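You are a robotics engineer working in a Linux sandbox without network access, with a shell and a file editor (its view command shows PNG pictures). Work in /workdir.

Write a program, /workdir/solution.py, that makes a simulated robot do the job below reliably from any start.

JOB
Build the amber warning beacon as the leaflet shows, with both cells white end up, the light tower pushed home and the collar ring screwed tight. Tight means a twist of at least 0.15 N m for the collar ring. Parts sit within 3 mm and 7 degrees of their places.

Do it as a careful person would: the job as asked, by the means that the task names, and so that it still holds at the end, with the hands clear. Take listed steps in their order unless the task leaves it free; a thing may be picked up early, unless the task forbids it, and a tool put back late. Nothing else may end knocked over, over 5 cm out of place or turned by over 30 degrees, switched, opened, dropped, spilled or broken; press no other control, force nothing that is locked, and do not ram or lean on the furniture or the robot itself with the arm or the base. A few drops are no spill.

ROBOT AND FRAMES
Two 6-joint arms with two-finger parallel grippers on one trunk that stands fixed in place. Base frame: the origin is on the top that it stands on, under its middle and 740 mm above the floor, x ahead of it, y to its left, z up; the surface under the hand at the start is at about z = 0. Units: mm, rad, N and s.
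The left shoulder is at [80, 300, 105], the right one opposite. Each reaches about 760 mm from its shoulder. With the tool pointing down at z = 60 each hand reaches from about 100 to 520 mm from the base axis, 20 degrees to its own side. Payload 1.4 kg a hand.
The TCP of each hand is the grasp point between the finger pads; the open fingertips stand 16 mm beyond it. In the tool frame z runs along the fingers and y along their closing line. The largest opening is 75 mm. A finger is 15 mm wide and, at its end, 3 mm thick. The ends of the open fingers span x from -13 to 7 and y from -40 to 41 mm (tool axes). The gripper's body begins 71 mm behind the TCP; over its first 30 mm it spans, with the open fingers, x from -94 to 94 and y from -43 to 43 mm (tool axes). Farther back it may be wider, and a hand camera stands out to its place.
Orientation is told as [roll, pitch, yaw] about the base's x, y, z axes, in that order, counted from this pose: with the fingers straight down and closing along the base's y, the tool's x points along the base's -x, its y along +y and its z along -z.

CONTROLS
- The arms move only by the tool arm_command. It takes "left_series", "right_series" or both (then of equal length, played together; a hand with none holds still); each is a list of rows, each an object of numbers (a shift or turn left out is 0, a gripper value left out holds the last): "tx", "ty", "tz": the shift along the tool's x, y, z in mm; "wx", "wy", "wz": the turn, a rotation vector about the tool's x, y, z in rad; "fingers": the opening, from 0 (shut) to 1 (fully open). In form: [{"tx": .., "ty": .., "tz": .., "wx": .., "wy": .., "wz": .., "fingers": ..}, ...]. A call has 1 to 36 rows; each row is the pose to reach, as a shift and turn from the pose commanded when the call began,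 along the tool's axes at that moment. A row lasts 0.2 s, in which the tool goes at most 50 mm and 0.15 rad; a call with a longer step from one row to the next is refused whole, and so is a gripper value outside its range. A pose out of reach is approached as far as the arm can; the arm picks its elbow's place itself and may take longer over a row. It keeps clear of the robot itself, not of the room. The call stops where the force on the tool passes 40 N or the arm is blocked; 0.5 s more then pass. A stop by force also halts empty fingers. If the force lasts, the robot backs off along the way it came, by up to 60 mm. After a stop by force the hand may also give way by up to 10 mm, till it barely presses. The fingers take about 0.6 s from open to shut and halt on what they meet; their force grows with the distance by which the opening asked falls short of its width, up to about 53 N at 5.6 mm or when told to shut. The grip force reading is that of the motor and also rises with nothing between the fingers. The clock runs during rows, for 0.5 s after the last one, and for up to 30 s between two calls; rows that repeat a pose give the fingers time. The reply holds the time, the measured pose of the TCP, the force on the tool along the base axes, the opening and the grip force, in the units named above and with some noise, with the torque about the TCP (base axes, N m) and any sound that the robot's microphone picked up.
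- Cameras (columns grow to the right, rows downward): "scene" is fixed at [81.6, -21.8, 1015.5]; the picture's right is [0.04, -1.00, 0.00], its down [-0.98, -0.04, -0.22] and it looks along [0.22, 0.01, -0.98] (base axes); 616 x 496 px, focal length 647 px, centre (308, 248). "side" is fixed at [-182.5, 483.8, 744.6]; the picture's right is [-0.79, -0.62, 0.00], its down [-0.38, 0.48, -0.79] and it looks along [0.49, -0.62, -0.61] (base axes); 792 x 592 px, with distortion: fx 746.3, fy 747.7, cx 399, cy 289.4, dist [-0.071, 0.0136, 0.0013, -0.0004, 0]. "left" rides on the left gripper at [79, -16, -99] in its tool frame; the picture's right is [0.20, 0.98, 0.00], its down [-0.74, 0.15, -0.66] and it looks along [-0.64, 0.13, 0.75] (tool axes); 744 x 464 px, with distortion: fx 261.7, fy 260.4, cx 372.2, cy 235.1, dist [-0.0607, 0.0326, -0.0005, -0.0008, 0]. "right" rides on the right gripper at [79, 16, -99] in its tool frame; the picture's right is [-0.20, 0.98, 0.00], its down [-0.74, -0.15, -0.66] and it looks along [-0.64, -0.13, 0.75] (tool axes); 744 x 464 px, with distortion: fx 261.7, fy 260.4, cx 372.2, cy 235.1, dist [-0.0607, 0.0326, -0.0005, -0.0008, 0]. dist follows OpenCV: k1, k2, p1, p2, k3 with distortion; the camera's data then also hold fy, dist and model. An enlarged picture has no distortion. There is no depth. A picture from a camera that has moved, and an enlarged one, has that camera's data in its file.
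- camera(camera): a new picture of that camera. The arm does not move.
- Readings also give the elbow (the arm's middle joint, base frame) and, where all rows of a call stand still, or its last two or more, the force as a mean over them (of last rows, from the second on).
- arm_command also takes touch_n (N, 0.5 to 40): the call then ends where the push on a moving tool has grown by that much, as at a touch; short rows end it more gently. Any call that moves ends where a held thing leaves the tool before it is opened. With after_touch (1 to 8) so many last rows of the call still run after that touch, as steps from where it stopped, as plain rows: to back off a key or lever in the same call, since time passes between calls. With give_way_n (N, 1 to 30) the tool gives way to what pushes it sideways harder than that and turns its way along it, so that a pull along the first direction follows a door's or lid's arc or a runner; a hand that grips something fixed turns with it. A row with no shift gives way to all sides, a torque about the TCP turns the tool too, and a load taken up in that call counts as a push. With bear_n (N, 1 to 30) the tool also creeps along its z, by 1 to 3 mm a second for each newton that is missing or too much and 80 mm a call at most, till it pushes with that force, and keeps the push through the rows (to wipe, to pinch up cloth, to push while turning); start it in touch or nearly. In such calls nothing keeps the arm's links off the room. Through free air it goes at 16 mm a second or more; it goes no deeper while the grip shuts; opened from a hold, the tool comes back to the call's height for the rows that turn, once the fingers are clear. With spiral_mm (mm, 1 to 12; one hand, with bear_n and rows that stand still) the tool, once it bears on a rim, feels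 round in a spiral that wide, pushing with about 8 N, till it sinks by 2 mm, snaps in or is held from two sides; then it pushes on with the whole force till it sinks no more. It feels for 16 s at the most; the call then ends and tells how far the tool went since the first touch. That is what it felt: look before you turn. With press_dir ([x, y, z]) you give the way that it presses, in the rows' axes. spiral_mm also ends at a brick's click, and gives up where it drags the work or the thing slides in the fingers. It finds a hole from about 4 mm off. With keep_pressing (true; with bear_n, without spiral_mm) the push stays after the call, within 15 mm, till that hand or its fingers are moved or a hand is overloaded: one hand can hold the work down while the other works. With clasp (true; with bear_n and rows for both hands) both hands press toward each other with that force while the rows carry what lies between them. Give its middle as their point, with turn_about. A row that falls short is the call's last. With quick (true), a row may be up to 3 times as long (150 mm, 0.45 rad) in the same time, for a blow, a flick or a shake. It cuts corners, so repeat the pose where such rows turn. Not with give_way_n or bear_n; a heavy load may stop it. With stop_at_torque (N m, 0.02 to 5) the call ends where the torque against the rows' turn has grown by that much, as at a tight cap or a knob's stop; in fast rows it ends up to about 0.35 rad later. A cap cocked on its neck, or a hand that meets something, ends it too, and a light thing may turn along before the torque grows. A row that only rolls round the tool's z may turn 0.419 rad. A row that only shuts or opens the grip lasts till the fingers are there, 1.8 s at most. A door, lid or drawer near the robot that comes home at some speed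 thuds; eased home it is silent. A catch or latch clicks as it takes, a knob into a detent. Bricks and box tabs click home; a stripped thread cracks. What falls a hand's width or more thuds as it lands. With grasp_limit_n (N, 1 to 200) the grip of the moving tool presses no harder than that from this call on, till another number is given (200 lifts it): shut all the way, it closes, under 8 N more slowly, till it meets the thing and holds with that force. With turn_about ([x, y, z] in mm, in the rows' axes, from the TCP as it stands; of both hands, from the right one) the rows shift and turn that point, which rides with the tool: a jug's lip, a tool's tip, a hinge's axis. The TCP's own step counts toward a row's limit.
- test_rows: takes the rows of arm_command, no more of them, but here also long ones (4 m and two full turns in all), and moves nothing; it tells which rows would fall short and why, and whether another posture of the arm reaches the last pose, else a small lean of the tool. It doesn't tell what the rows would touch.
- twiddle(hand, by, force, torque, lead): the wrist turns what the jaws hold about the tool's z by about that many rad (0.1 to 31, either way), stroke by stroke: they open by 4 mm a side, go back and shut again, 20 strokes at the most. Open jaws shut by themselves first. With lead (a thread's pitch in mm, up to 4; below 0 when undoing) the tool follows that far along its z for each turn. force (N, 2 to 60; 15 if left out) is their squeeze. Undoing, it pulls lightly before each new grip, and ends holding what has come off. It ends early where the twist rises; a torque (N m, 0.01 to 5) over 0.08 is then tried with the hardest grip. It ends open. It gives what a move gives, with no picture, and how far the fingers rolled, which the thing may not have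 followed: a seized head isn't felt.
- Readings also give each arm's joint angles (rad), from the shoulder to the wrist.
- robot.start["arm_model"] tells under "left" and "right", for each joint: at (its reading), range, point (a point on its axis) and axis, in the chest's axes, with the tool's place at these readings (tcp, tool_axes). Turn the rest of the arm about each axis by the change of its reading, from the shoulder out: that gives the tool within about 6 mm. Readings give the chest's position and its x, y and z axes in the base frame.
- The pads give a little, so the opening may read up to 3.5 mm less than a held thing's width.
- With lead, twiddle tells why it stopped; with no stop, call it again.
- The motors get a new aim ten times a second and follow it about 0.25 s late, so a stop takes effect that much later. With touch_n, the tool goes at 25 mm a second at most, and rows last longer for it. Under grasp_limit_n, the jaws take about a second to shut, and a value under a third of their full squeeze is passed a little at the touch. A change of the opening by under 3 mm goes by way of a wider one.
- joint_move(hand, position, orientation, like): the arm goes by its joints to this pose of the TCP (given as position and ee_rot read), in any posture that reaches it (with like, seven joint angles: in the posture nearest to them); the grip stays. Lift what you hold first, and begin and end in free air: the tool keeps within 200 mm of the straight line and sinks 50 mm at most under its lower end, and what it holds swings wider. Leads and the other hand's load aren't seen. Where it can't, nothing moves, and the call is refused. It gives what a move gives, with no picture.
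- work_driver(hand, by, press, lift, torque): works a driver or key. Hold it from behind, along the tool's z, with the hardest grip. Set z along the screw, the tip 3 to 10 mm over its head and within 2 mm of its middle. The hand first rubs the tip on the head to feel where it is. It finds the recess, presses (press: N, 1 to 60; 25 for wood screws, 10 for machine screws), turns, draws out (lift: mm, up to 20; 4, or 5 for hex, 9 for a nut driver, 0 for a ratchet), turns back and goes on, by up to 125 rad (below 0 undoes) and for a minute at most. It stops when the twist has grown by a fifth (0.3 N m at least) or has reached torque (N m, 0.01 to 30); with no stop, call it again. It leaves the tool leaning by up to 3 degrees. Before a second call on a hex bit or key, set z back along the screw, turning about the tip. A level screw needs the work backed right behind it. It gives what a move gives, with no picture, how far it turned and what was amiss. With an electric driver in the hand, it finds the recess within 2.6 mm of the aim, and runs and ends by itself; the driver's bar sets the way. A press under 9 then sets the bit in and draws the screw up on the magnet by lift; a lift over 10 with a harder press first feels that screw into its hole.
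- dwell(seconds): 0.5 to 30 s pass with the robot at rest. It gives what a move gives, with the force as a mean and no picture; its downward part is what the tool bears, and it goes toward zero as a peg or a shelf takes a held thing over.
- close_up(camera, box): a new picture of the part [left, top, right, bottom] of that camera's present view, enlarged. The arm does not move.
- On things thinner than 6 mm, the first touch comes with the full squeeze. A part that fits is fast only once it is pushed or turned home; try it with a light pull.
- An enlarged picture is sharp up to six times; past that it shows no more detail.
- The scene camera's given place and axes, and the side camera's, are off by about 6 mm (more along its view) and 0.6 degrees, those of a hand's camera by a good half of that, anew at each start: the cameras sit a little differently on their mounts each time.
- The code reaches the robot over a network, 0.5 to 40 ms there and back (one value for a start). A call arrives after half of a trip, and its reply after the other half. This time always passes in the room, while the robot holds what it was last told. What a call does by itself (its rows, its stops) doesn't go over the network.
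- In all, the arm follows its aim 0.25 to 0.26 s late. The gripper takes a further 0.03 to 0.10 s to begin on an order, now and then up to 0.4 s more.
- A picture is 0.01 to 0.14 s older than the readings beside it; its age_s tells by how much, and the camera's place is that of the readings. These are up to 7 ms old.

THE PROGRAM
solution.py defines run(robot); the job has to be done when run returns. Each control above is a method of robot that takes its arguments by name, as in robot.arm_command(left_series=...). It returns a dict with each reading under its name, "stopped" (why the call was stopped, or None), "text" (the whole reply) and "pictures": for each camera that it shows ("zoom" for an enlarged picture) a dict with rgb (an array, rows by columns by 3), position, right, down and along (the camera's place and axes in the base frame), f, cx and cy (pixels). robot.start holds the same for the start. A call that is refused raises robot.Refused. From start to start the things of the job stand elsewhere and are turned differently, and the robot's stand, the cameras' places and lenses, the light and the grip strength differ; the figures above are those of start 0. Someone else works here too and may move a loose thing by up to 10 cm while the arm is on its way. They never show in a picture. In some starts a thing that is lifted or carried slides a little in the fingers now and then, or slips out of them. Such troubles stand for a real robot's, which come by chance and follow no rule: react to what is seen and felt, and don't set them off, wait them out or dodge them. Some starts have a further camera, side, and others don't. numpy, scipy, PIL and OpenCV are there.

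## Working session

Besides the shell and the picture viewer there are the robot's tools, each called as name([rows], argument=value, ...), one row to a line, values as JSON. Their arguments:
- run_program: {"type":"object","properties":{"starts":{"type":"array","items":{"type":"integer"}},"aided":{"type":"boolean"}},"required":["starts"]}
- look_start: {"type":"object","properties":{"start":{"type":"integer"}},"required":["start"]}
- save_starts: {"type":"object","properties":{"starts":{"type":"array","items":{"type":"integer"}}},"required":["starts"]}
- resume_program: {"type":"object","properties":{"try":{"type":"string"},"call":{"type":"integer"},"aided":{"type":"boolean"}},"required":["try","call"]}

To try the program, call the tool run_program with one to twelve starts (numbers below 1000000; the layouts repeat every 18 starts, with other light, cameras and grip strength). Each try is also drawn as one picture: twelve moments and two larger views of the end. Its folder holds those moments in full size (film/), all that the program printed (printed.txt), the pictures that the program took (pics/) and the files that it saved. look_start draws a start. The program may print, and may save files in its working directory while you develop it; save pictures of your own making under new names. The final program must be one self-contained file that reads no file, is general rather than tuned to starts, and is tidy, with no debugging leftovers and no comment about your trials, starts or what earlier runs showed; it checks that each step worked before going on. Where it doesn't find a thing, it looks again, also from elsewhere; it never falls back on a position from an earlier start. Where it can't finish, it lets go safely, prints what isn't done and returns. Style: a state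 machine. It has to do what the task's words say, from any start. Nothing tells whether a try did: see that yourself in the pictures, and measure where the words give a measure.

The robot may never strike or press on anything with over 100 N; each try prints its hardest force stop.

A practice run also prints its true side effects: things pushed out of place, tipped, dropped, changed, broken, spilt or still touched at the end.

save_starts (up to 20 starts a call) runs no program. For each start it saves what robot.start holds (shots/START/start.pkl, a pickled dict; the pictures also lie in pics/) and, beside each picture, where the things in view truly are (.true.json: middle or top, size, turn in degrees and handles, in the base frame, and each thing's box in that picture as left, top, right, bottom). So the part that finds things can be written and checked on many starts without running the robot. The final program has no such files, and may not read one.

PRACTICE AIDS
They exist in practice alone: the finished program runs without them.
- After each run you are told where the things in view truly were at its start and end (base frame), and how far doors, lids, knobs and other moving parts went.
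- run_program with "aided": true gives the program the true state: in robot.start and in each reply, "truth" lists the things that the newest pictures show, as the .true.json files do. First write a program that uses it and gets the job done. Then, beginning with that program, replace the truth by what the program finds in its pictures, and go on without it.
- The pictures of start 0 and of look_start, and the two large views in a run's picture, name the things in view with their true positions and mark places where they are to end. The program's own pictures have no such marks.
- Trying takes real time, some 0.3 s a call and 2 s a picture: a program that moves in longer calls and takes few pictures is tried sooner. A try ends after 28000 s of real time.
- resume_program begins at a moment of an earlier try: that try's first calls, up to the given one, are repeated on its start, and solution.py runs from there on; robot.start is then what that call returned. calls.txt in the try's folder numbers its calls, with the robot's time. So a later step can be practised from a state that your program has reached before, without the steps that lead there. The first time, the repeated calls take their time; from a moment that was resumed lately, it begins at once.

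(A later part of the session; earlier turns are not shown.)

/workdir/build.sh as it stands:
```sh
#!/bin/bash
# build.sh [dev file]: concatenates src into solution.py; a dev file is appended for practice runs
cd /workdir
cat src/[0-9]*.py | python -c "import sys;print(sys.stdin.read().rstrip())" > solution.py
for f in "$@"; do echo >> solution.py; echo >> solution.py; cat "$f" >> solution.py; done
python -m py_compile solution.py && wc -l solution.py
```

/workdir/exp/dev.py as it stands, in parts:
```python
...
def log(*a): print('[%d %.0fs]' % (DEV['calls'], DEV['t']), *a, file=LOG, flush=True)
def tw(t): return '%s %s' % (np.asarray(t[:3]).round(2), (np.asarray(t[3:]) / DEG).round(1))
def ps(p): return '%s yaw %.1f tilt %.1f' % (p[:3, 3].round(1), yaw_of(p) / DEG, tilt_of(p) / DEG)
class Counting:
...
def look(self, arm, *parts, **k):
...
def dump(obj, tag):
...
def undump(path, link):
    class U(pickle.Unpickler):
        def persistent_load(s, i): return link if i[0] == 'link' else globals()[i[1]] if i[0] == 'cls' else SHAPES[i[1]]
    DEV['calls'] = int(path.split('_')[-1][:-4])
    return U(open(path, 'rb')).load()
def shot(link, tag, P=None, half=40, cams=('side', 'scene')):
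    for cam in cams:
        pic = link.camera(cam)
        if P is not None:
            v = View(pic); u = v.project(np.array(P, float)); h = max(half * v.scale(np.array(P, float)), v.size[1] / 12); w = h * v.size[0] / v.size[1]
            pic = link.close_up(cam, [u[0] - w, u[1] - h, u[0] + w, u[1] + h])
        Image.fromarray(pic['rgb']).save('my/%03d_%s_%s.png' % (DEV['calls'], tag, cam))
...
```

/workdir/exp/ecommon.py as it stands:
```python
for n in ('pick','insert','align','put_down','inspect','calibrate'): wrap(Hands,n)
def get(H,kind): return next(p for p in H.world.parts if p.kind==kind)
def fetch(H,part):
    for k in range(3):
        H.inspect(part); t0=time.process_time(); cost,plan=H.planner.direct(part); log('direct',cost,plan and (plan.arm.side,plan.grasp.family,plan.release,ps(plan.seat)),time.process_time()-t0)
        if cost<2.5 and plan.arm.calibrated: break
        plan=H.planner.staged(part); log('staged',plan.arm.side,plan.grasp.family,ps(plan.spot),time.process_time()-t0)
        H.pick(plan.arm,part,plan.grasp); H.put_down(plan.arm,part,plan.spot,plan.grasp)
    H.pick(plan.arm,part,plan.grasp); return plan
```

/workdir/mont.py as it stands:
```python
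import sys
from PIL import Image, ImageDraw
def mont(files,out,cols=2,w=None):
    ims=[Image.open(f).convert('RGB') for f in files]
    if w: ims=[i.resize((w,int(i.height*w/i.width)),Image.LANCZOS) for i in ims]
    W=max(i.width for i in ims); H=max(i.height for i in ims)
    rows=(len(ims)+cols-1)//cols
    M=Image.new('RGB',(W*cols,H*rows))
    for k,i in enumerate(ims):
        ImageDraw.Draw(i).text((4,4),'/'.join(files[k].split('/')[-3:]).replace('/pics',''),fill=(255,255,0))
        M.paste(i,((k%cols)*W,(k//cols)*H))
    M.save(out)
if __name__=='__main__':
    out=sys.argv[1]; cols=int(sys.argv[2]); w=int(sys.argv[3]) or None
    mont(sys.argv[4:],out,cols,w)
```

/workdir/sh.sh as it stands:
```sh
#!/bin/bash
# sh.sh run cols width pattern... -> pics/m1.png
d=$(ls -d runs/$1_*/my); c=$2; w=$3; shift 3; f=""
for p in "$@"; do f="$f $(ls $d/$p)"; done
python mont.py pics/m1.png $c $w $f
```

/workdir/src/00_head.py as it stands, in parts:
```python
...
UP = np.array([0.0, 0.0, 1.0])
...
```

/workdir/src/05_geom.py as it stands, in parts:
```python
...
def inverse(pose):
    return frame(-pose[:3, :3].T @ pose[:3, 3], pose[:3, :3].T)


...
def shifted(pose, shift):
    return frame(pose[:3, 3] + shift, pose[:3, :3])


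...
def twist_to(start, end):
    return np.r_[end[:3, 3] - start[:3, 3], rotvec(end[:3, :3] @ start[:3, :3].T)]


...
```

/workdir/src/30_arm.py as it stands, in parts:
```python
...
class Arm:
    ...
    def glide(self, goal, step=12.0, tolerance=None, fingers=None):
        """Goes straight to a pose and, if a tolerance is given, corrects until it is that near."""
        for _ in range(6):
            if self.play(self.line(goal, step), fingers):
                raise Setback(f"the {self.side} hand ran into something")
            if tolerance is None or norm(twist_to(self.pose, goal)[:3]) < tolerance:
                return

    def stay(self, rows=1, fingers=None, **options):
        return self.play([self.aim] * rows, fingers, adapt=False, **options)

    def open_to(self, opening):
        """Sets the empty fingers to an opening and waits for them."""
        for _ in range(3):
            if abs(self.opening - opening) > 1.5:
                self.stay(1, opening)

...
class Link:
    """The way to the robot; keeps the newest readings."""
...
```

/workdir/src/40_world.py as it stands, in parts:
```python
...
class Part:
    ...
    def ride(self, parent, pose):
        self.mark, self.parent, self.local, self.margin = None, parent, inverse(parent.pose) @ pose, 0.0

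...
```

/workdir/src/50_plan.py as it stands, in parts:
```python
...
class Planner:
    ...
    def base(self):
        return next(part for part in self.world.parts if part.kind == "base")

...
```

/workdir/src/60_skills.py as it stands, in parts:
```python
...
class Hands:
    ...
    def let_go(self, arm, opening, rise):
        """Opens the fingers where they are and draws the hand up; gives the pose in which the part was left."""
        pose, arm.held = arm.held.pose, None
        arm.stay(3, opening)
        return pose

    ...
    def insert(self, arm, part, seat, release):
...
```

```bash
cd /workdir && cat runs/014_start0/log.txt | cut -c1-220; ./sh.sh 014 3 600 '*.jpg'
```

```text
[221 0s] look seal q 0.99 n 171 moved [ 0.78 -0.19 -0.48] [0.1 0.  0. ] sd [1.5 1.5 1.4] -> [266.4  49.2  24.3] yaw 92.1 tilt 0.1
[222 259s]    arm r 1  F [0.2, 1.2, -0.1] T [0.03, -0.02, 0.03] w 64.0 0.0  
[223 259s]    arm r 1  F [-0.2, -0.7, 0.0] T [0.0, -0.01, -0.03] w 64.0 0.0  
[224 259s] look seal q 0.99 n 171 moved [ 0.48 -0.45 -0.55] [0. 0. 0.] sd [1.4 1.4 1.4] -> [266.3  48.9  24.2] yaw 92.2 tilt 0.0
[225 261s]    arm r 3  F [0.9, 0.0, 0.3] T [0.0, 0.0, -0.03] w 54.2 0.1  
[226 267s]    arm r 4  F [0.3, -0.7, 0.4] T [0.04, -0.01, -0.03] w 49.5 1.6  
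[227 267s] look seal q 0.99 n 157 moved [ 0.81 -0.42 -0.26] [-0.  0.  0.] sd [1.4 1.4 1.4] -> [266.7  48.8  24.5] yaw 92.2 tilt 0.0
[228 269s]    arm r 6  F [-1.6, -4.2, -1.2] T [0.06, 0.03, -0.05] w 49.2 0.7  
[229 269s] look seal q 0.89 n 139 moved [ 0.39 -0.06 -2.18] [-0.1 -0.1 -0. ] sd [1.3 2.2 2.5] -> [267.7  49.9  36.5] yaw 92.2 tilt 0.2
[229 269s] local [ 2.1  0.2 15.3] yaw 51.1 tilt 179.3
[229 269s] STATE 229 held
[230 271s]    arm r 4  F [0.7, -0.8, 0.2] T [0.03, 0.04, 0.01] w 46.0 0.1  
[231 271s] look seal q 0.27 n 42 moved [-4.47 -3.56 -0.47] [-1.1 -0.1  0. ] sd [1.3 2.2 2.5] -> [262.6  46.   36.9] yaw 92.2 tilt 1.5
[232 273s]    arm r 4  F [-0.2, -0.9, 0.7] T [0.0, 0.01, 0.03] w 43.0 0.0  
[233 273s] look seal q 0.28 n 41 moved [-4.4  -3.51 -0.59] [-1.  -0.1  0. ] sd [1.3 2.2 2.5] -> [262.7  46.1  36.7] yaw 92.2 tilt 1.3
[234 274s]    arm r 4  F [-0.3, -0.3, 0.1] T [-0.02, 0.01, 0.01] w 40.0 0.1  
[235 274s] look seal q 0.29 n 41 moved [-3.08 -4.63 -0.02] [-0.6  1.4 -0. ] sd [1.3 2.2 2.5] -> [264.   44.9  37.3] yaw 92.2 tilt 1.9
```

View /workdir/pics/m1.png

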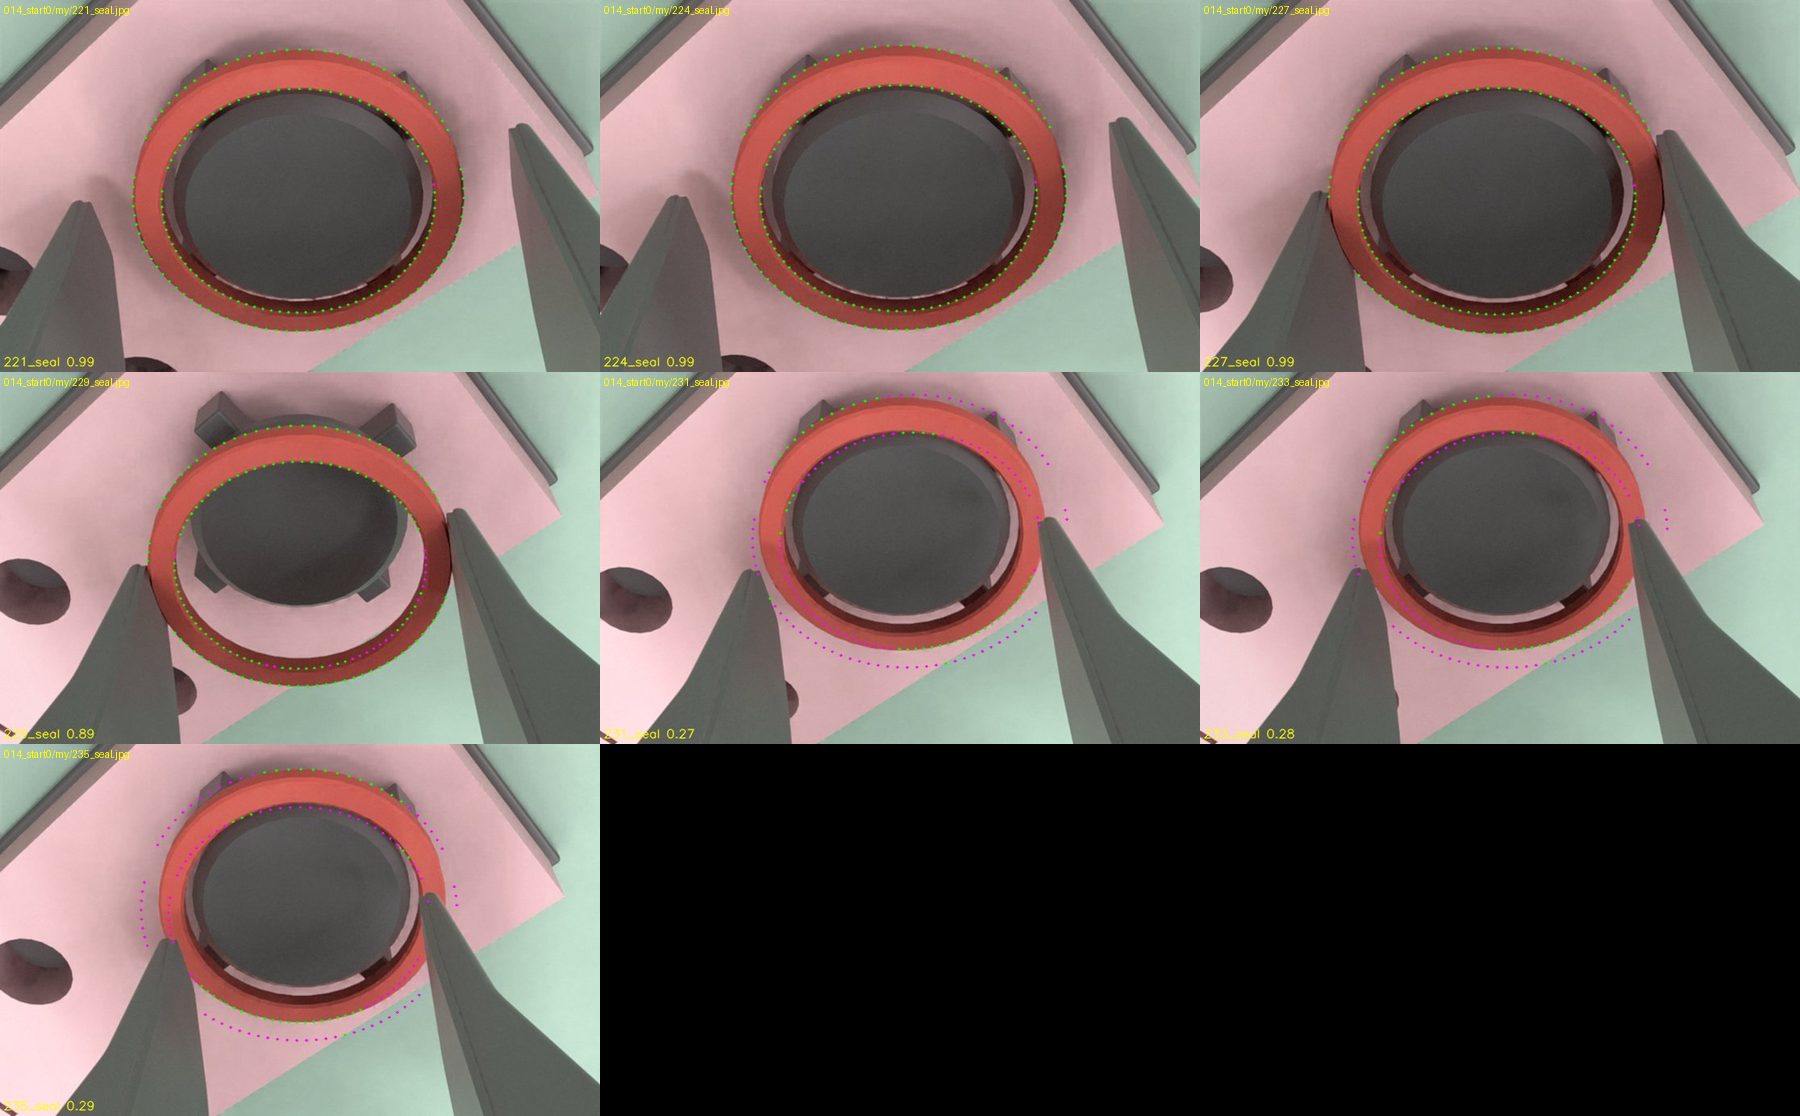

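```bash
cd /workdir && cat > exp/e3.py <<'EOF'
def run(robot):
    link=Link(Counting(robot)); H=undump('/workdir/runs/013_start0/state_220.pkl',link); W=H.world; arm=H.arms[0]; base=H.planner.base
    try:
        seal=part=get(H,'seal'); plan=H.plan
        pose,=H.look(arm,seal); arm.glide(shifted(pose@plan.grasp.local,-UP*1.7),step=3,tolerance=0.7); pose,=H.look(arm,seal)
        arm.stay(1,54); arm.stay(1,0,grasp_limit_n=1.5); arm.stay(2); H.look(arm,seal)
        part.ride(arm,pose); arm.held,H.grip=part,part.local; log('local',ps(part.local))
        arm.glide(shifted(arm.pose,UP*15),step=3); H.look(arm,seal); log('local',ps(part.local)); dump(H,'held')
        t=H.insert(arm,part,plan.seat,3); log('inserted',tw(t)); shot(link,'seal',base.pose[:3,3]+[0,0,50],50,['side']); dump(H,'in')
        H.let_go(arm,arm.opening+10,0); part.ride(base,base.pose@plan.seat); part.fitted=True
        a,b=H.look(arm,base,part); log('seal',ps(inverse(a)@b))
        arm.glide(shifted(arm.pose,UP*60)); a,b=H.look(arm,base,part); log('seal',ps(inverse(a)@b)); dump(H,'seal done')
    except Exception: log(traceback.format_exc()); print(traceback.format_exc())
EOF
./build.sh exp/dev.py exp/ecommon.py exp/e3.py
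```

```text
1532 solution.py
```

resume_program(try="runs/013_start0", call=220, aided=true)

```text
start 0: the program ran to its end; ended at 266 s after 9 calls; force stops 0; side effects: none; picture: runs/015_start0/film.png
truly, at the start (base frame, mm): beacon base middle [424.0, -110.0, 37.0], turned 5.0 degrees; blue cell middle [445.0, -30.0, 14.0], turned -137.0 degrees; blue cell middle [162.0, -1.0, 14.0], turned 59.0 degrees; round flasher board middle [424.0, 112.0, 6.0], turned -21.0 degrees; seal ring middle [268.0, 46.0, 27.0], turned 92.0 degrees; amber lens middle [313.0, -100.0, 31.0], turned 10.0 degrees; light tower middle [394.0, -206.0, 7.0], turned 144.0 degrees; collar ring middle [260.0, -204.0, 10.0], turned -178.0 degrees; flasher board middle [416.0, 314.0, 21.0], turned -90.0 degrees; flasher board middle [372.0, 314.0, 21.0], turned -90.0 degrees; flasher board middle [416.0, 266.0, 21.0], turned -90.0 degrees; flasher board middle [372.0, 266.0, 21.0], turned -90.0 degrees; parts holder middle [393.0, 290.0, 10.0], turned -90.0 degrees; red lens middle [388.0, 410.0, 22.0], turned -94.0 degrees; speaker middle [273.0, 290.0, 9.0], turned 90.0 degrees; light bar base middle [273.0, 455.0, 16.0], turned -90.0 degrees
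truly, at the end (base frame, mm): beacon base middle [275.0, -303.0, 37.0], turned 30.0 degrees; blue cell middle [267.0, -308.0, 52.0], turned 47.0 degrees; blue cell middle [283.0, -298.0, 52.0], turned -13.0 degrees; round flasher board middle [275.0, -303.0, 72.0], turned -150.0 degrees; seal ring middle [267.0, 47.0, 27.0], turned 97.0 degrees; amber lens middle [313.0, -100.0, 31.0], turned 10.0 degrees; light tower middle [275.0, -303.0, 86.0], turned 30.0 degrees; collar ring middle [260.0, -204.0, 10.0], turned -178.0 degrees; parts holder middle [306.0, 47.0, 15.0], turned -88.0 degrees; flasher board middle [416.0, 314.0, 21.0], turned -90.0 degrees; flasher board middle [372.0, 314.0, 21.0], turned -90.0 degrees; flasher board middle [416.0, 266.0, 21.0], turned -90.0 degrees; flasher board middle [372.0, 266.0, 21.0], turned -90.0 degrees; parts holder middle [393.0, 290.0, 10.0], turned -90.0 degrees; red lens middle [388.0, 410.0, 22.0], turned -94.0 degrees; speaker middle [273.0, 290.0, 9.0], turned 90.0 degrees
Traceback (most recent call last):
  File "solution.py", line 1527, in run
    arm.glide(shifted(arm.pose,UP*15),step=3); H.look(arm,seal); log('local',ps(part.local)); dump(H,'held')
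    ~~~~~~~~~^^^^^^^^^^^^^^^^^^^^^^^^^^^^^^^^
  File "solution.py", line 723, in glide
    raise Setback(f"the {self.side} hand ran into something")
<run_path>.Setback: the right hand ran into something
```

```bash
cd /workdir && cat runs/015_start0/log.txt | cut -c1-200; ./sh.sh 015 4 450 '*.jpg' '*side.png'
```

```text
[221 0s] look seal q 0.99 n 171 moved [ 0.79 -0.31 -0.76] [0. 0. 0.] sd [1.5 1.5 1.4] -> [266.4  49.   24.1] yaw 92.1 tilt 0.1
[222 259s]    arm r 1  F [-1.9, -2.6, -0.4] T [0.02, -0.01, -0.05] w 64.0 0.1  
[223 259s]    arm r 1  F [-0.6, 0.3, 0.4] T [0.03, 0.0, -0.01] w 64.0 0.0  
[224 259s] look seal q 0.99 n 171 moved [ 0.81 -0.48 -0.38] [ 0. -0. -0.] sd [1.4 1.4 1.4] -> [266.6  48.8  24.4] yaw 92.2 tilt 0.1
[225 261s]    arm r 1  F [2.1, 1.7, 0.5] T [0.01, -0.01, -0.01] w 54.2 0.1  
[226 262s]    arm r 1 {'grasp_limit_n': 1.5} F [0.7, 0.1, -0.6] T [-0.01, -0.03, -0.01] w 49.0 5.8  
[227 263s]    arm r 2  F [2.3, 3.8, -0.6] T [-0.04, 0.0, -0.04] w 49.0 5.2  
[228 263s] look seal q 0.99 n 154 moved [-0.28  0.89  1.14] [0.6 0.2 0. ] sd [1.4 1.4 1.4] -> [265.6  50.1  25.9] yaw 92.2 tilt 0.6
[228 263s] local [ 1.8 -1.4 12.9] yaw -33.1 tilt 179.7
[229 266s]    arm r 6  F [1.6, 2.0, 0.2] T [-0.04, 0.01, -0.01] w 33.5 0.1 stopped in row 6 (right hand): the held thing left the tool; the commanded pose is now the measured one stopped in row 6 (rig
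[229 266s] Traceback (most recent call last):
  File "solution.py", line 1527, in run
    arm.glide(shifted(arm.pose,UP*15),step=3); H.look(arm,seal); log('local',ps(part.local)); dump(H,'held')
    ~~~~~~~~~^^^^^^^^^^^^^^^^^^^^^^^^^^^^^^^^
  File "solution.py", line 723, in glide
    raise Setback(f"the {self.side} hand ran into something")
<run_path>.Setback: the right hand ran into something
ls: cannot access 'runs/015_start0/my/*side.png': No such file or directory
```

View /workdir/pics/m1.png

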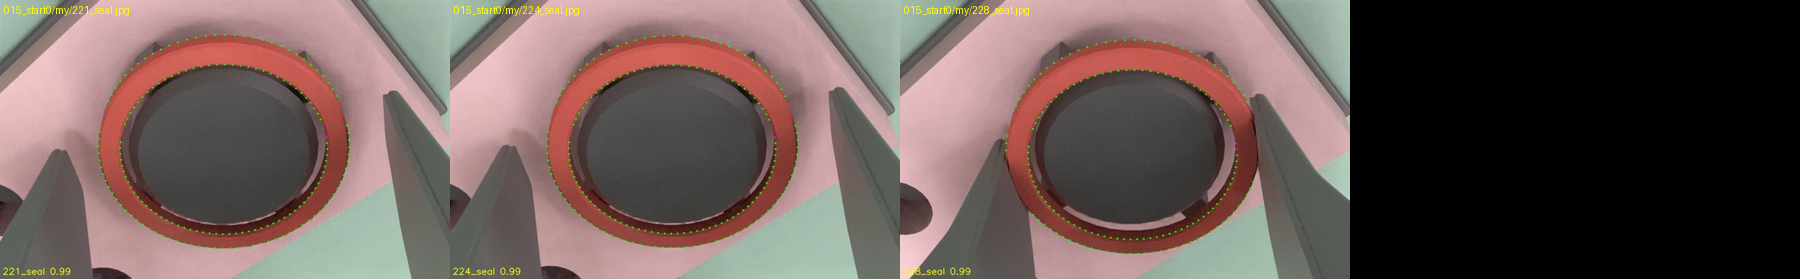

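```bash
cd /workdir && cat > exp/e3.py <<'EOF'
def run(robot):
    link=Link(Counting(robot)); H=undump('/workdir/runs/013_start0/state_220.pkl',link); W=H.world; arm=H.arms[0]; base=H.planner.base
    try:
        seal=part=get(H,'seal'); plan=H.plan
        pose,=H.look(arm,seal); arm.glide(shifted(pose@plan.grasp.local,-UP*1.7),step=3,tolerance=0.7); pose,=H.look(arm,seal)
        arm.stay(1,54); arm.stay(1,0,grasp_limit_n=1.5); arm.stay(2); pose,=H.look(arm,seal)
        part.ride(arm,pose); arm.held,H.grip=part,part.local; log('local',ps(part.local)); s=arm.pose
        for k in range(1,7):
            arm.glide(shifted(s,UP*2.5*k),step=3); H.look(arm,seal); log('local',ps(part.local),tw(twist_to(s,arm.pose)))
    except Exception: log(traceback.format_exc()); print(traceback.format_exc())
    shot(link,'seal',s[:3,3]-[0,0,10],30,['side'])
EOF
./build.sh exp/dev.py exp/ecommon.py exp/e3.py
```

```text
1530 solution.py
```

resume_program(try="runs/013_start0", call=220, aided=true)

```text
start 0: the program ran to its end; ended at 267 s after 17 calls; force stops 0; side effects: bc foam is still touched; picture: runs/016_start0/film.png
truly, at the start (base frame, mm): beacon base middle [424.0, -110.0, 37.0], turned 5.0 degrees; blue cell middle [445.0, -30.0, 14.0], turned -137.0 degrees; blue cell middle [162.0, -1.0, 14.0], turned 59.0 degrees; round flasher board middle [424.0, 112.0, 6.0], turned -21.0 degrees; seal ring middle [268.0, 46.0, 27.0], turned 92.0 degrees; amber lens middle [313.0, -100.0, 31.0], turned 10.0 degrees; light tower middle [394.0, -206.0, 7.0], turned 144.0 degrees; collar ring middle [260.0, -204.0, 10.0], turned -178.0 degrees; flasher board middle [416.0, 314.0, 21.0], turned -90.0 degrees; flasher board middle [372.0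, 314.0, 21.0], turned -90.0 degrees; flasher board middle [416.0, 266.0, 21.0], turned -90.0 degrees; flasher board middle [372.0, 266.0, 21.0], turned -90.0 degrees; parts holder middle [393.0, 290.0, 10.0], turned -90.0 degrees; red lens middle [388.0, 410.0, 22.0], turned -94.0 degrees; speaker middle [273.0, 290.0, 9.0], turned 90.0 degrees; light bar base middle [273.0, 455.0, 16.0], turned -90.0 degrees
truly, at the end (base frame, mm): beacon base middle [275.0, -303.0, 37.0], turned 30.0 degrees; blue cell middle [267.0, -308.0, 52.0], turned 47.0 degrees; blue cell middle [283.0, -298.0, 52.0], turned -13.0 degrees; round flasher board middle [275.0, -303.0, 72.0], turned -150.0 degrees; seal ring middle [268.0, 47.0, 27.0], turned 96.0 degrees; amber lens middle [313.0, -100.0, 31.0], turned 10.0 degrees; light tower middle [275.0, -303.0, 86.0], turned 30.0 degrees; collar ring middle [260.0, -204.0, 10.0], turned -178.0 degrees; parts holder middle [306.0, 47.0, 15.0], turned -88.0 degrees; flasher board middle [416.0, 314.0, 21.0], turned -90.0 degrees; flasher board middle [372.0, 314.0, 21.0], turned -90.0 degrees; flasher board middle [416.0, 266.0, 21.0], turned -90.0 degrees; flasher board middle [372.0, 266.0, 21.0], turned -90.0 degrees; parts holder middle [393.0, 290.0, 10.0], turned -90.0 degrees; red lens middle [388.0, 410.0, 22.0], turned -94.0 degrees; speaker middle [273.0, 290.0, 9.0], turned 90.0 degrees
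Traceback (most recent call last):
  File "solution.py", line 1528, in run
    arm.glide(shifted(s,UP*2.5*k),step=3); H.look(arm,seal); log('local',ps(part.local),tw(twist_to(s,arm.pose)))
    ~~~~~~~~~^^^^^^^^^^^^^^^^^^^^^^^^^^^^
  File "solution.py", line 723, in glide
    raise Setback(f"the {self.side} hand ran into something")
<run_path>.Setback: the right hand ran into something
```

```bash
cd /workdir && cat runs/016_start0/log.txt | cut -c1-200; ./sh.sh 016 3 600 '22[89]*.png' '23*.png' '24*.png'
```

```text
[221 0s] look seal q 0.99 n 171 moved [ 0.79 -0.31 -0.77] [0.1 0.  0. ] sd [1.5 1.5 1.4] -> [266.4  49.1  24. ] yaw 92.1 tilt 0.1
[222 258s]    arm r 1  F [-1.3, -1.5, 0.0] T [0.01, 0.02, -0.03] w 64.0 0.2  
[223 259s]    arm r 1  F [-0.2, -0.6, 0.0] T [0.0, -0.01, -0.03] w 64.0 0.0  
[224 259s] look seal q 1.00 n 172 moved [ 0.68 -0.55 -0.54] [0.1 0.  0. ] sd [1.4 1.4 1.4] -> [266.5  48.7  24.2] yaw 92.3 tilt 0.1
[225 260s]    arm r 1  F [-0.2, -0.4, -0.6] T [-0.01, 0.0, -0.02] w 54.2 0.0  
[226 262s]    arm r 1 {'grasp_limit_n': 1.5} F [-0.5, -2.3, -0.3] T [0.03, -0.02, 0.04] w 49.0 5.7  
[227 263s]    arm r 2  F [-0.2, 0.2, -0.4] T [0.02, 0.01, -0.01] w 49.0 5.0  
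[228 263s] look seal q 0.96 n 150 moved [ 0.94  0.28 -0.7 ] [0.  0.1 0. ] sd [1.4 1.4 1.4] -> [266.9  49.5  24.1] yaw 92.3 tilt 0.1
[228 263s] local [ 1.5 -0.  13.4] yaw 32.9 tilt 179.7
[229 264s]    arm r 1  F [-1.1, -0.4, -0.3] T [0.02, 0.0, 0.01] w 48.5 3.1  
[230 264s] look seal q 0.98 n 153 moved [ 0.53  0.66 -2.11] [ 0.9 -0.4 -0. ] sd [1.3 2.2 2.5] -> [267.8  50.4  24.8] yaw 92.3 tilt 1.2
[230 264s] local [ 1.5 -0.  14.2] yaw -149.4 tilt 179.9 [0.37 0.25 2.84] [ 0.2 -0.2 -0.1]
[231 265s]    arm r 1  F [-0.7, -0.8, -0.9] T [0.02, -0.01, -0.01] w 48.0 1.1  
[232 265s] look seal q 0.95 n 146 moved [ 1.02  1.34 -3.84] [ 1.3 -0.7 -0. ] sd [1.3 2.2 2.5] -> [268.5  51.   25.4] yaw 92.2 tilt 1.9
[232 265s] local [-0.1 -0.3 18. ] yaw 22.1 tilt 178.6 [0.73 0.16 5.9 ] [ 0.2  0.1 -0.1]
[233 266s]    arm r 1  F [-1.0, -1.9, -1.0] T [-0.01, 0.01, 0.0] w 47.5 0.1  
[234 266s] look seal q 0.99 n 155 moved [ 0.26  0.47 -4.54] [-1.3  1.2  0. ] sd [1.3 2.2 2.5] -> [267.8  51.4  22. ] yaw 92.5 tilt 0.9
[234 266s] local [-0.6 -0.3 22.6] yaw 155.4 tilt 179.3 [-0.26  0.17  7.13] [-0.   0.2  0.2]
[235 267s]    arm r 1  F [2.1, 3.0, 0.2] T [0.0, 0.01, 0.01] w 35.5 0.0 stopped in row 1 (right hand): the held thing left the tool; the commanded pose is now the measured one stopped in row 1 (right 
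[235 267s] Traceback (most recent call last):
  File "solution.py", line 1528, in run
    arm.glide(shifted(s,UP*2.5*k),step=3); H.look(arm,seal); log('local',ps(part.local),tw(twist_to(s,arm.pose)))
    ~~~~~~~~~^^^^^^^^^^^^^^^^^^^^^^^^^^^^
  File "solution.py", line 723, in glide
    raise Setback(f"the {self.side} hand ran into something")
<run_path>.Setback: the right hand ran into something
ls: cannot access 'runs/016_start0/my/24*.png': No such file or directory
```

View /workdir/pics/m1.png

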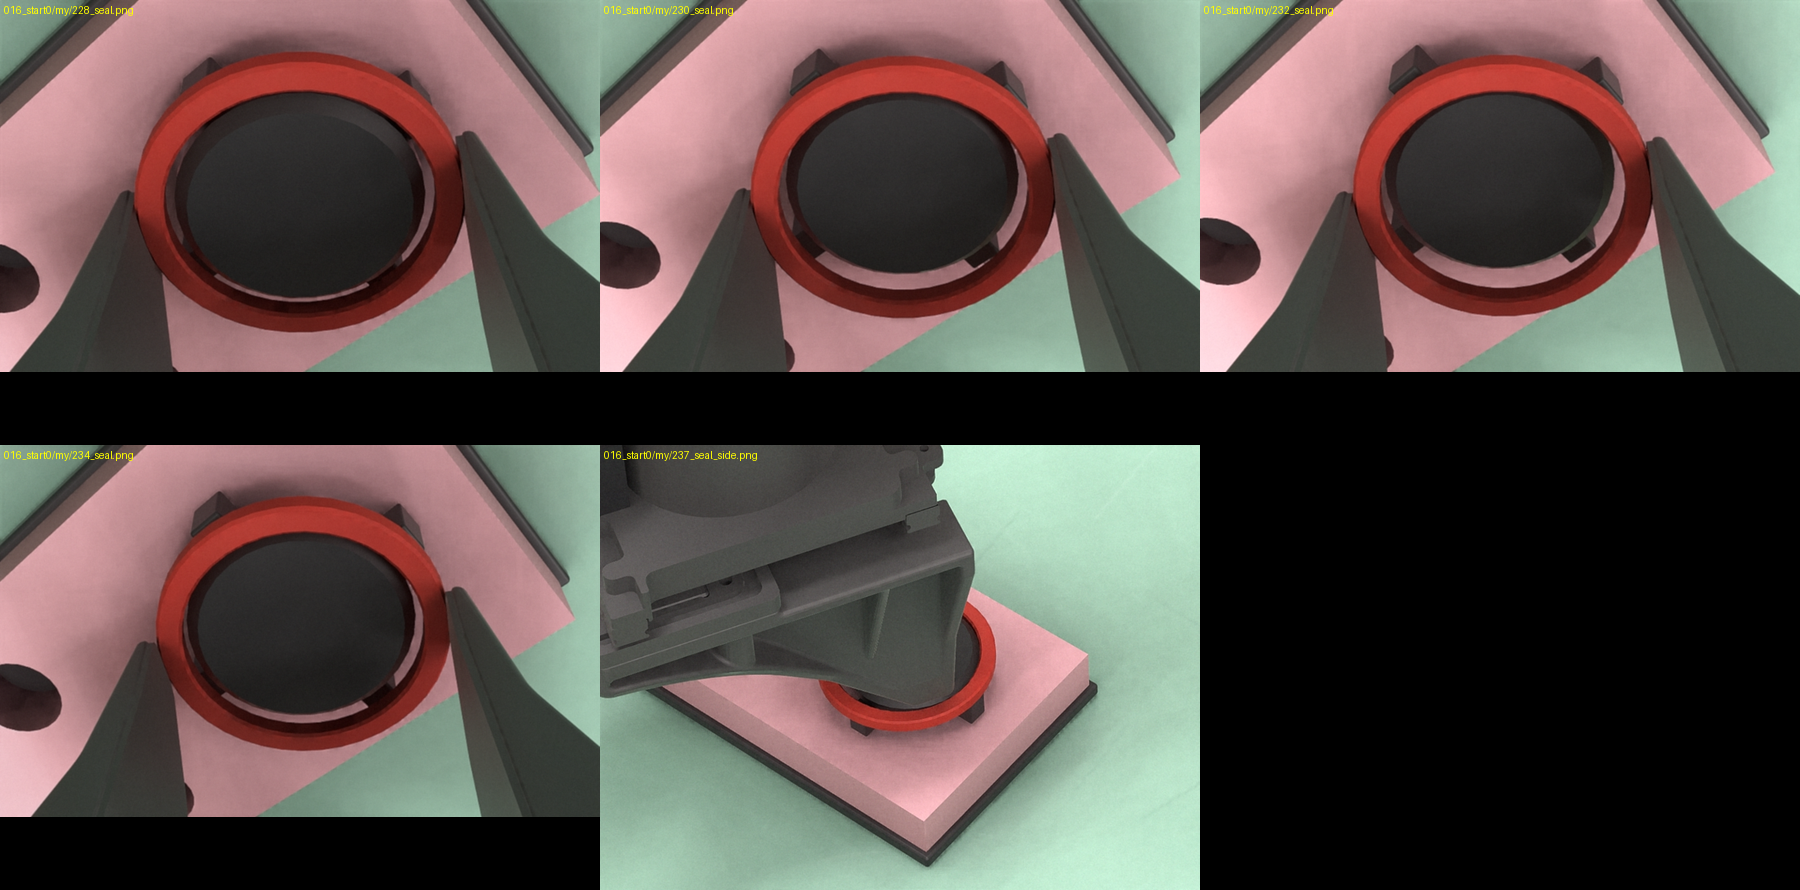

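```bash
cd /workdir && cat > exp/e3.py <<'EOF'
def run(robot):
    link=Link(Counting(robot)); H=undump('/workdir/runs/013_start0/state_220.pkl',link); W=H.world; arm=H.arms[0]; base=H.planner.base
    seal=part=get(H,'seal'); plan=H.plan; mark=seal.mark
    for depth,mode in ((3.5,48.6),(3.5,-1.5),(3.5,-10),(0.7,48.6),(1.7,-1.5),(0.7,-10)):
      try:
        log('TRIAL',depth,mode)
        pose,=H.look(arm,seal,astray=3); arm.glide(shifted(pose@plan.grasp.local,-UP*depth),step=3,tolerance=0.6); pose,=H.look(arm,seal)
        arm.stay(1,54)
        if mode>0: arm.stay(1,mode,grasp_limit_n=20)
        else: arm.stay(1,0,grasp_limit_n=-mode)
        pose,=H.look(arm,seal)
        part.ride(arm,pose); arm.held,H.grip=part,part.local; log('local',ps(part.local)); s=arm.pose
        arm.glide(shifted(s,UP*12),step=3); H.look(arm,seal); log('local',ps(part.local),tw(twist_to(s,arm.pose)))
        arm.glide(shifted(s,UP*7),step=3)
      except Exception as e: log(repr(e))
      arm.held=None; seal.mark,seal.parent=mark,None; arm.stay(1,62); arm.open_to(62)
EOF
./build.sh exp/dev.py exp/ecommon.py exp/e3.py
```

```text
1535 solution.py
```

resume_program(try="runs/013_start0", call=220, aided=true)

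```text
start 0: the program ran to its end; ended at 316 s after 73 calls; force stops 0; side effects: none; picture: runs/017_start0/film.png
truly, at the start (base frame, mm): beacon base middle [424.0, -110.0, 37.0], turned 5.0 degrees; blue cell middle [445.0, -30.0, 14.0], turned -137.0 degrees; blue cell middle [162.0, -1.0, 14.0], turned 59.0 degrees; round flasher board middle [424.0, 112.0, 6.0], turned -21.0 degrees; seal ring middle [268.0, 46.0, 27.0], turned 92.0 degrees; amber lens middle [313.0, -100.0, 31.0], turned 10.0 degrees; light tower middle [394.0, -206.0, 7.0], turned 144.0 degrees; collar ring middle [260.0, -204.0, 10.0], turned -178.0 degrees; flasher board middle [416.0, 314.0, 21.0], turned -90.0 degrees; flasher board middle [372.0, 314.0, 21.0], turned -90.0 degrees; flasher board middle [416.0, 266.0, 21.0], turned -90.0 degrees; flasher board middle [372.0, 266.0, 21.0], turned -90.0 degrees; parts holder middle [393.0, 290.0, 10.0], turned -90.0 degrees; red lens middle [388.0, 410.0, 22.0], turned -94.0 degrees; speaker middle [273.0, 290.0, 9.0], turned 90.0 degrees; light bar base middle [273.0, 455.0, 16.0], turned -90.0 degrees
truly, at the end (base frame, mm): beacon base middle [275.0, -303.0, 37.0], turned 30.0 degrees; blue cell middle [267.0, -308.0, 52.0], turned 47.0 degrees; blue cell middle [283.0, -298.0, 52.0], turned -13.0 degrees; round flasher board middle [275.0, -303.0, 72.0], turned -150.0 degrees; seal ring middle [278.0, 46.0, 26.0], turned 106.0 degrees; amber lens middle [313.0, -100.0, 31.0], turned 10.0 degrees; light tower middle [275.0, -303.0, 86.0], turned 30.0 degrees; collar ring middle [260.0, -204.0, 10.0], turned -178.0 degrees; parts holder middle [306.0, 47.0, 15.0], turned -88.0 degrees; flasher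 board middle [416.0, 314.0, 21.0], turned -90.0 degrees; flasher board middle [372.0, 314.0, 21.0], turned -90.0 degrees; flasher board middle [416.0, 266.0, 21.0], turned -90.0 degrees; flasher board middle [372.0, 266.0, 21.0], turned -90.0 degrees; parts holder middle [393.0, 290.0, 10.0], turned -90.0 degrees; red lens middle [388.0, 410.0, 22.0], turned -94.0 degrees; speaker middle [273.0, 290.0, 9.0], turned 90.0 degrees
```

```bash
cd /workdir && cat runs/017_start0/log.txt | cut -c1-170 | grep -v "w 6[24]\.\|w 54"
```

```text
[220 0s] TRIAL 3.5 48.6
[221 0s] look seal q 0.99 n 171 moved [ 0.78 -0.3  -0.75] [0.1 0.  0. ] sd [1.8 1.8 1.5] -> [266.4  49.1  24.1] yaw 92.1 tilt 0.1
[223 259s] look seal q 0.99 n 171 moved [ 0.78 -0.3  -0.58] [ 0.1 -0.1 -0. ] sd [1.4 1.4 1.4] -> [266.6  49.   24.2] yaw 92.4 tilt 0.1
[225 261s]    arm r 1 {'grasp_limit_n': 20} F [-0.6, -0.5, -0.5] T [-0.02, -0.03, -0.04] w 59.8 0.0 stopped in row 1 (right hand): the held thing left the tool; the comma
[226 261s] look seal q 0.99 n 170 moved [ 1.71 -0.15 -0.47] [0.1 0.1 0. ] sd [1.4 1.4 1.4] -> [267.6  49.1  24.3] yaw 92.4 tilt 0.1
[226 261s] local [ 1.2 -0.4 12.8] yaw -53.0 tilt 179.7
[227 263s]    arm r 5  F [0.4, -0.1, 0.0] T [0.02, 0.02, -0.02] w 48.8 2.4  
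[228 263s] look seal q 0.97 n 151 moved [ 0.86  2.56 -5.72] [0.8 0.7 0. ] sd [1.3 2.2 2.5] -> [266.7  49.6  26. ] yaw 92.6 tilt 0.9
[228 263s] local [-1.5  0.  18.5] yaw -134.5 tilt 179.3 [-1.76 -1.93  7.37] [-0.5  0.1  0.1]
[229 264s]    arm r 1  F [-1.3, -2.4, -1.0] T [-0.02, 0.03, -0.05] w 48.5 1.8  
[230 265s]    arm r 1  F [-0.9, -0.2, -0.2] T [0.04, -0.03, 0.04] w 61.5 0.0  
[230 265s] TRIAL 3.5 -1.5
[231 265s] look seal q 0.64 n 110 moved [ 2.02  2.97 -0.25] [-0.9  0.8  0. ] sd [1.7 1.7 1.4] -> [268.2  52.2  24.5] yaw 92.7 tilt 1.2
[232 267s]    arm r 4  F [-0.6, -0.7, -0.1] T [0.02, 0.0, -0.04] w 61.5 0.0  
[233 267s]    arm r 1  F [0.2, 1.9, -0.3] T [-0.04, 0.02, -0.02] w 61.5 0.0  
[234 268s]    arm r 1  F [1.8, 2.1, 0.0] T [0.01, 0.02, 0.03] w 61.5 0.1  
[235 268s] look seal q 0.60 n 103 moved [1.91 3.2  0.03] [-0.7  0.6  0. ] sd [1.4 1.4 1.4] -> [268.2  52.6  24.8] yaw 94.2 tilt 0.9
[236 270s]    arm r 1  F [0.7, 2.3, 0.4] T [-0.05, 0.0, 0.03] w 55.5 0.0  
[237 271s]    arm r 1 {'grasp_limit_n': 1.5} F [-0.7, -2.7, 0.2] T [0.02, -0.01, 0.03] w 48.8 5.5  
[238 271s] look seal q 0.56 n 86 moved [ 2.41  2.71 -1.41] [-0.8  0.1  0. ] sd [1.4 1.4 1.4] -> [268.8  52.3  23.3] yaw 95.3 tilt 0.8
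[238 271s] local [-0.7 -0.7 10.9] yaw 103.5 tilt 179.1
[239 274s]    arm r 5  F [0.9, 1.7, 0.6] T [0.0, 0.0, 0.0] w 47.8 7.6  
[240 274s] look seal q 0.49 n 75 moved [-1.61 -1.91 -3.08] [ 0.3 -0.5  0. ] sd [1.3 2.2 2.5] -> [267.   50.2  30.4] yaw 95.7 tilt 0.9
[240 274s] local [ 1.7 -0.1 14.1] yaw 98.8 tilt 178.4 [-0.17 -0.18 10.09] [-0.2 -0.1  0.3]
[241 275s]    arm r 2  F [1.3, 2.8, 3.1] T [-0.01, -0.04, -0.01] w 48.8 5.4  
[242 276s] TRIAL 3.5 -10
[243 276s] look seal q 0.98 n 169 moved [ 1.82  0.73 -0.04] [-1.8  1.7 -0. ] sd [1.7 1.7 1.4] -> [268.3  50.6  24.7] yaw 92.2 tilt 2.5
[245 277s] look seal q 0.99 n 170 moved [ 1.33  1.09 -0.67] [-1.7  1.7 -0. ] sd [1.4 1.4 1.4] -> [268.  51.  24.] yaw 92.6 tilt 2.5
[247 280s]    arm r 1 {'grasp_limit_n': 10} F [0.3, -0.8, 0.3] T [0.01, -0.03, 0.05] w 48.8 8.2  
[248 280s] look seal q 0.96 n 151 moved [1.2  0.28 0.44] [-1.2  1.6 -0. ] sd [1.4 1.4 1.4] -> [267.9  50.4  25.1] yaw 93.9 tilt 2.2
[248 280s] local [ 0.9 -0.   9.5] yaw -23.8 tilt 179.6
[249 282s]    arm r 5  F [-1.2, -1.1, -0.6] T [0.04, 0.0, -0.01] w 47.8 12.4  
[250 282s] look seal q 0.60 n 94 moved [-2.52 -1.62 -3.31] [-2.7  1.8  0. ] sd [1.3 2.2 2.5] -> [266.   48.6  30.6] yaw 93.6 tilt 5.7
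[250 282s] local [ 3.4  1.4 12.9] yaw 51.3 tilt 177.1 [ 0.64 -0.14  8.79] [-0.4  0.2 -0.3]
[251 283s]    arm r 1  F [0.6, 0.9, 2.2] T [0.01, -0.04, -0.01] w 48.5 13.4  
[252 284s] TRIAL 0.7 48.6
[253 284s] look seal q 0.99 n 170 moved [0.81 0.66 0.33] [-1.7  1.5 -0. ] sd [1.7 1.7 1.4] -> [267.6  50.8  25. ] yaw 93.7 tilt 2.5
[260 289s] look seal q 0.99 n 171 moved [-0.64  1.17  0.34] [-1.7  1.5 -0. ] sd [1.4 1.4 1.4] -> [266.3  51.5  25. ] yaw 94.0 tilt 2.6
[261 290s]    arm r 1  F [1.3, -0.2, 0.0] T [-0.01, 0.0, 0.0] w 53.5 0.1  
[262 291s]    arm r 1 {'grasp_limit_n': 20} F [-0.2, -0.7, 0.7] T [-0.02, -0.02, 0.02] w 50.5 0.1  
[263 291s] look seal q 0.97 n 158 moved [ 0.06 -0.58  0.33] [-0.7  1.1 -0. ] sd [1.4 1.4 1.4] -> [266.9  49.9  25. ] yaw 94.5 tilt 1.7
[263 291s] local [ 2.5  0.4 13.4] yaw -6.0 tilt 178.9
[264 292s]    arm r 5  F [0.1, 0.7, -0.4] T [0.04, 0.0, -0.03] w 48.5 0.0  
[265 292s] look seal q 0.44 n 69 moved [-1.81 -4.27 -3.92] [-2.4  1.5  0. ] sd [1.2 2.3 2.5] -> [265.  45.  31.] yaw 94.5 tilt 4.6
[265 292s] local [ 2.5  0.4 13.4] yaw -6.0 tilt 178.9 [-0.09 -0.56  9.93] [-0.2  0.   0.1]
[266 293s]    arm r 1  F [0.5, 0.5, 0.5] T [-0.02, 0.0, -0.08] w 48.5 0.0  
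[267 294s] TRIAL 1.7 -1.5
[268 294s] look seal q 0.97 n 165 moved [-0.68 -1.6  -0.32] [ 0.4 -0.4  0. ] sd [1.7 1.7 1.4] -> [266.2  48.8  24.4] yaw 94.3 tilt 0.1
[275 300s] look seal q 1.00 n 172 moved [-0.08 -1.01 -0.24] [ 0.5 -0.4 -0. ] sd [1.4 1.4 1.4] -> [266.7  49.2  24.5] yaw 94.5 tilt 0.2
[276 301s]    arm r 1  F [0.3, -0.5, 0.2] T [-0.01, 0.01, -0.03] w 56.5 0.0  
[277 302s]    arm r 1 {'grasp_limit_n': 1.5} F [-1.6, -2.2, 0.0] T [0.04, 0.01, 0.02] w 48.8 4.6  
[278 302s] look seal q 0.79 n 121 moved [-0.12  0.82 -0.16] [ 1.3 -0.5 -0. ] sd [1.4 1.4 1.4] -> [266.7  51.   24.5] yaw 94.7 tilt 1.0
[278 302s] local [-0.8 -0.3 15.8] yaw -28.0 tilt 179.1
[279 304s]    arm r 5  F [-0.7, -0.6, 0.4] T [0.01, -0.02, 0.03] w 34.5 0.0 stopped in row 5 (right hand): the held thing left the tool; the commanded pose is now the mea
[279 304s] Setback('the right hand ran into something')
[280 305s] TRIAL 0.7 -10
[281 305s] look seal q 0.99 n 170 moved [ 0.77  0.7  -0.23] [ 0.4 -0.4 -0. ] sd [1.7 1.7 1.4] -> [267.6  50.8  24.5] yaw 94.6 tilt 0.2
[288 310s] look seal q 0.99 n 171 moved [ 0.75 -0.03 -0.53] [ 0.2 -0.4  0. ] sd [1.4 1.4 1.4] -> [267.6  50.1  24.2] yaw 94.6 tilt 0.1
[289 312s]    arm r 1  F [-0.2, -0.1, 0.4] T [-0.02, -0.01, -0.04] w 52.5 0.1  
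[290 313s]    arm r 1 {'grasp_limit_n': 10} F [-0.4, 1.7, 0.4] T [-0.01, 0.0, -0.01] w 48.5 9.7  
[291 313s] look seal q 0.99 n 155 moved [0.94 0.37 0.06] [-0.3 -0.9  0. ] sd [1.4 1.4 1.4] -> [267.8  50.5  24.7] yaw 94.5 tilt 0.8
[291 313s] local [ 0.9 -0.1 12.4] yaw -117.5 tilt 179.2
[292 315s]    arm r 5  F [-0.4, 1.2, 0.3] T [-0.03, -0.01, -0.02] w 30.5 0.6 stopped in row 5 (right hand): the held thing left the tool; the commanded pose is now the me
[292 315s] Setback('the right hand ran into something')
[293 316s]    arm r 1  F [0.5, 0.0, 0.0] T [0.02, 0.01, 0.01] w 61.5 0.1  
```

```bash
cd /workdir && ./sh.sh 017 4 480 '226*.png' '228*.png' '231*.png' '238*.png' '240*.png' '243*.png' '248*.png' '250*.png' '263*.png' '265*.png' '278*.png' '291*.png'; grep -n "left the tool" runs/017_start0/log.txt | cut -c1-600
```

```text
6:[225 261s]    arm r 1 {'grasp_limit_n': 20} F [-0.6, -0.5, -0.5] T [-0.02, -0.03, -0.04] w 59.8 0.0 stopped in row 1 (right hand): the held thing left the tool; the commanded pose is now the measured one stopped in row 1 (right hand): the held thing left the tool; the commanded pose is now the measured one
73:[279 304s]    arm r 5  F [-0.7, -0.6, 0.4] T [0.01, -0.02, 0.03] w 34.5 0.0 stopped in row 5 (right hand): the held thing left the tool; the commanded pose is now the measured one stopped in row 5 (right hand): the held thing left the tool; the commanded pose is now the measured one
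89:[292 315s]    arm r 5  F [-0.4, 1.2, 0.3] T [-0.03, -0.01, -0.02] w 30.5 0.6 stopped in row 5 (right hand): the held thing left the tool; the commanded pose is now the measured one stopped in row 5 (right hand): the held thing left the tool; the commanded pose is now the measured one
```

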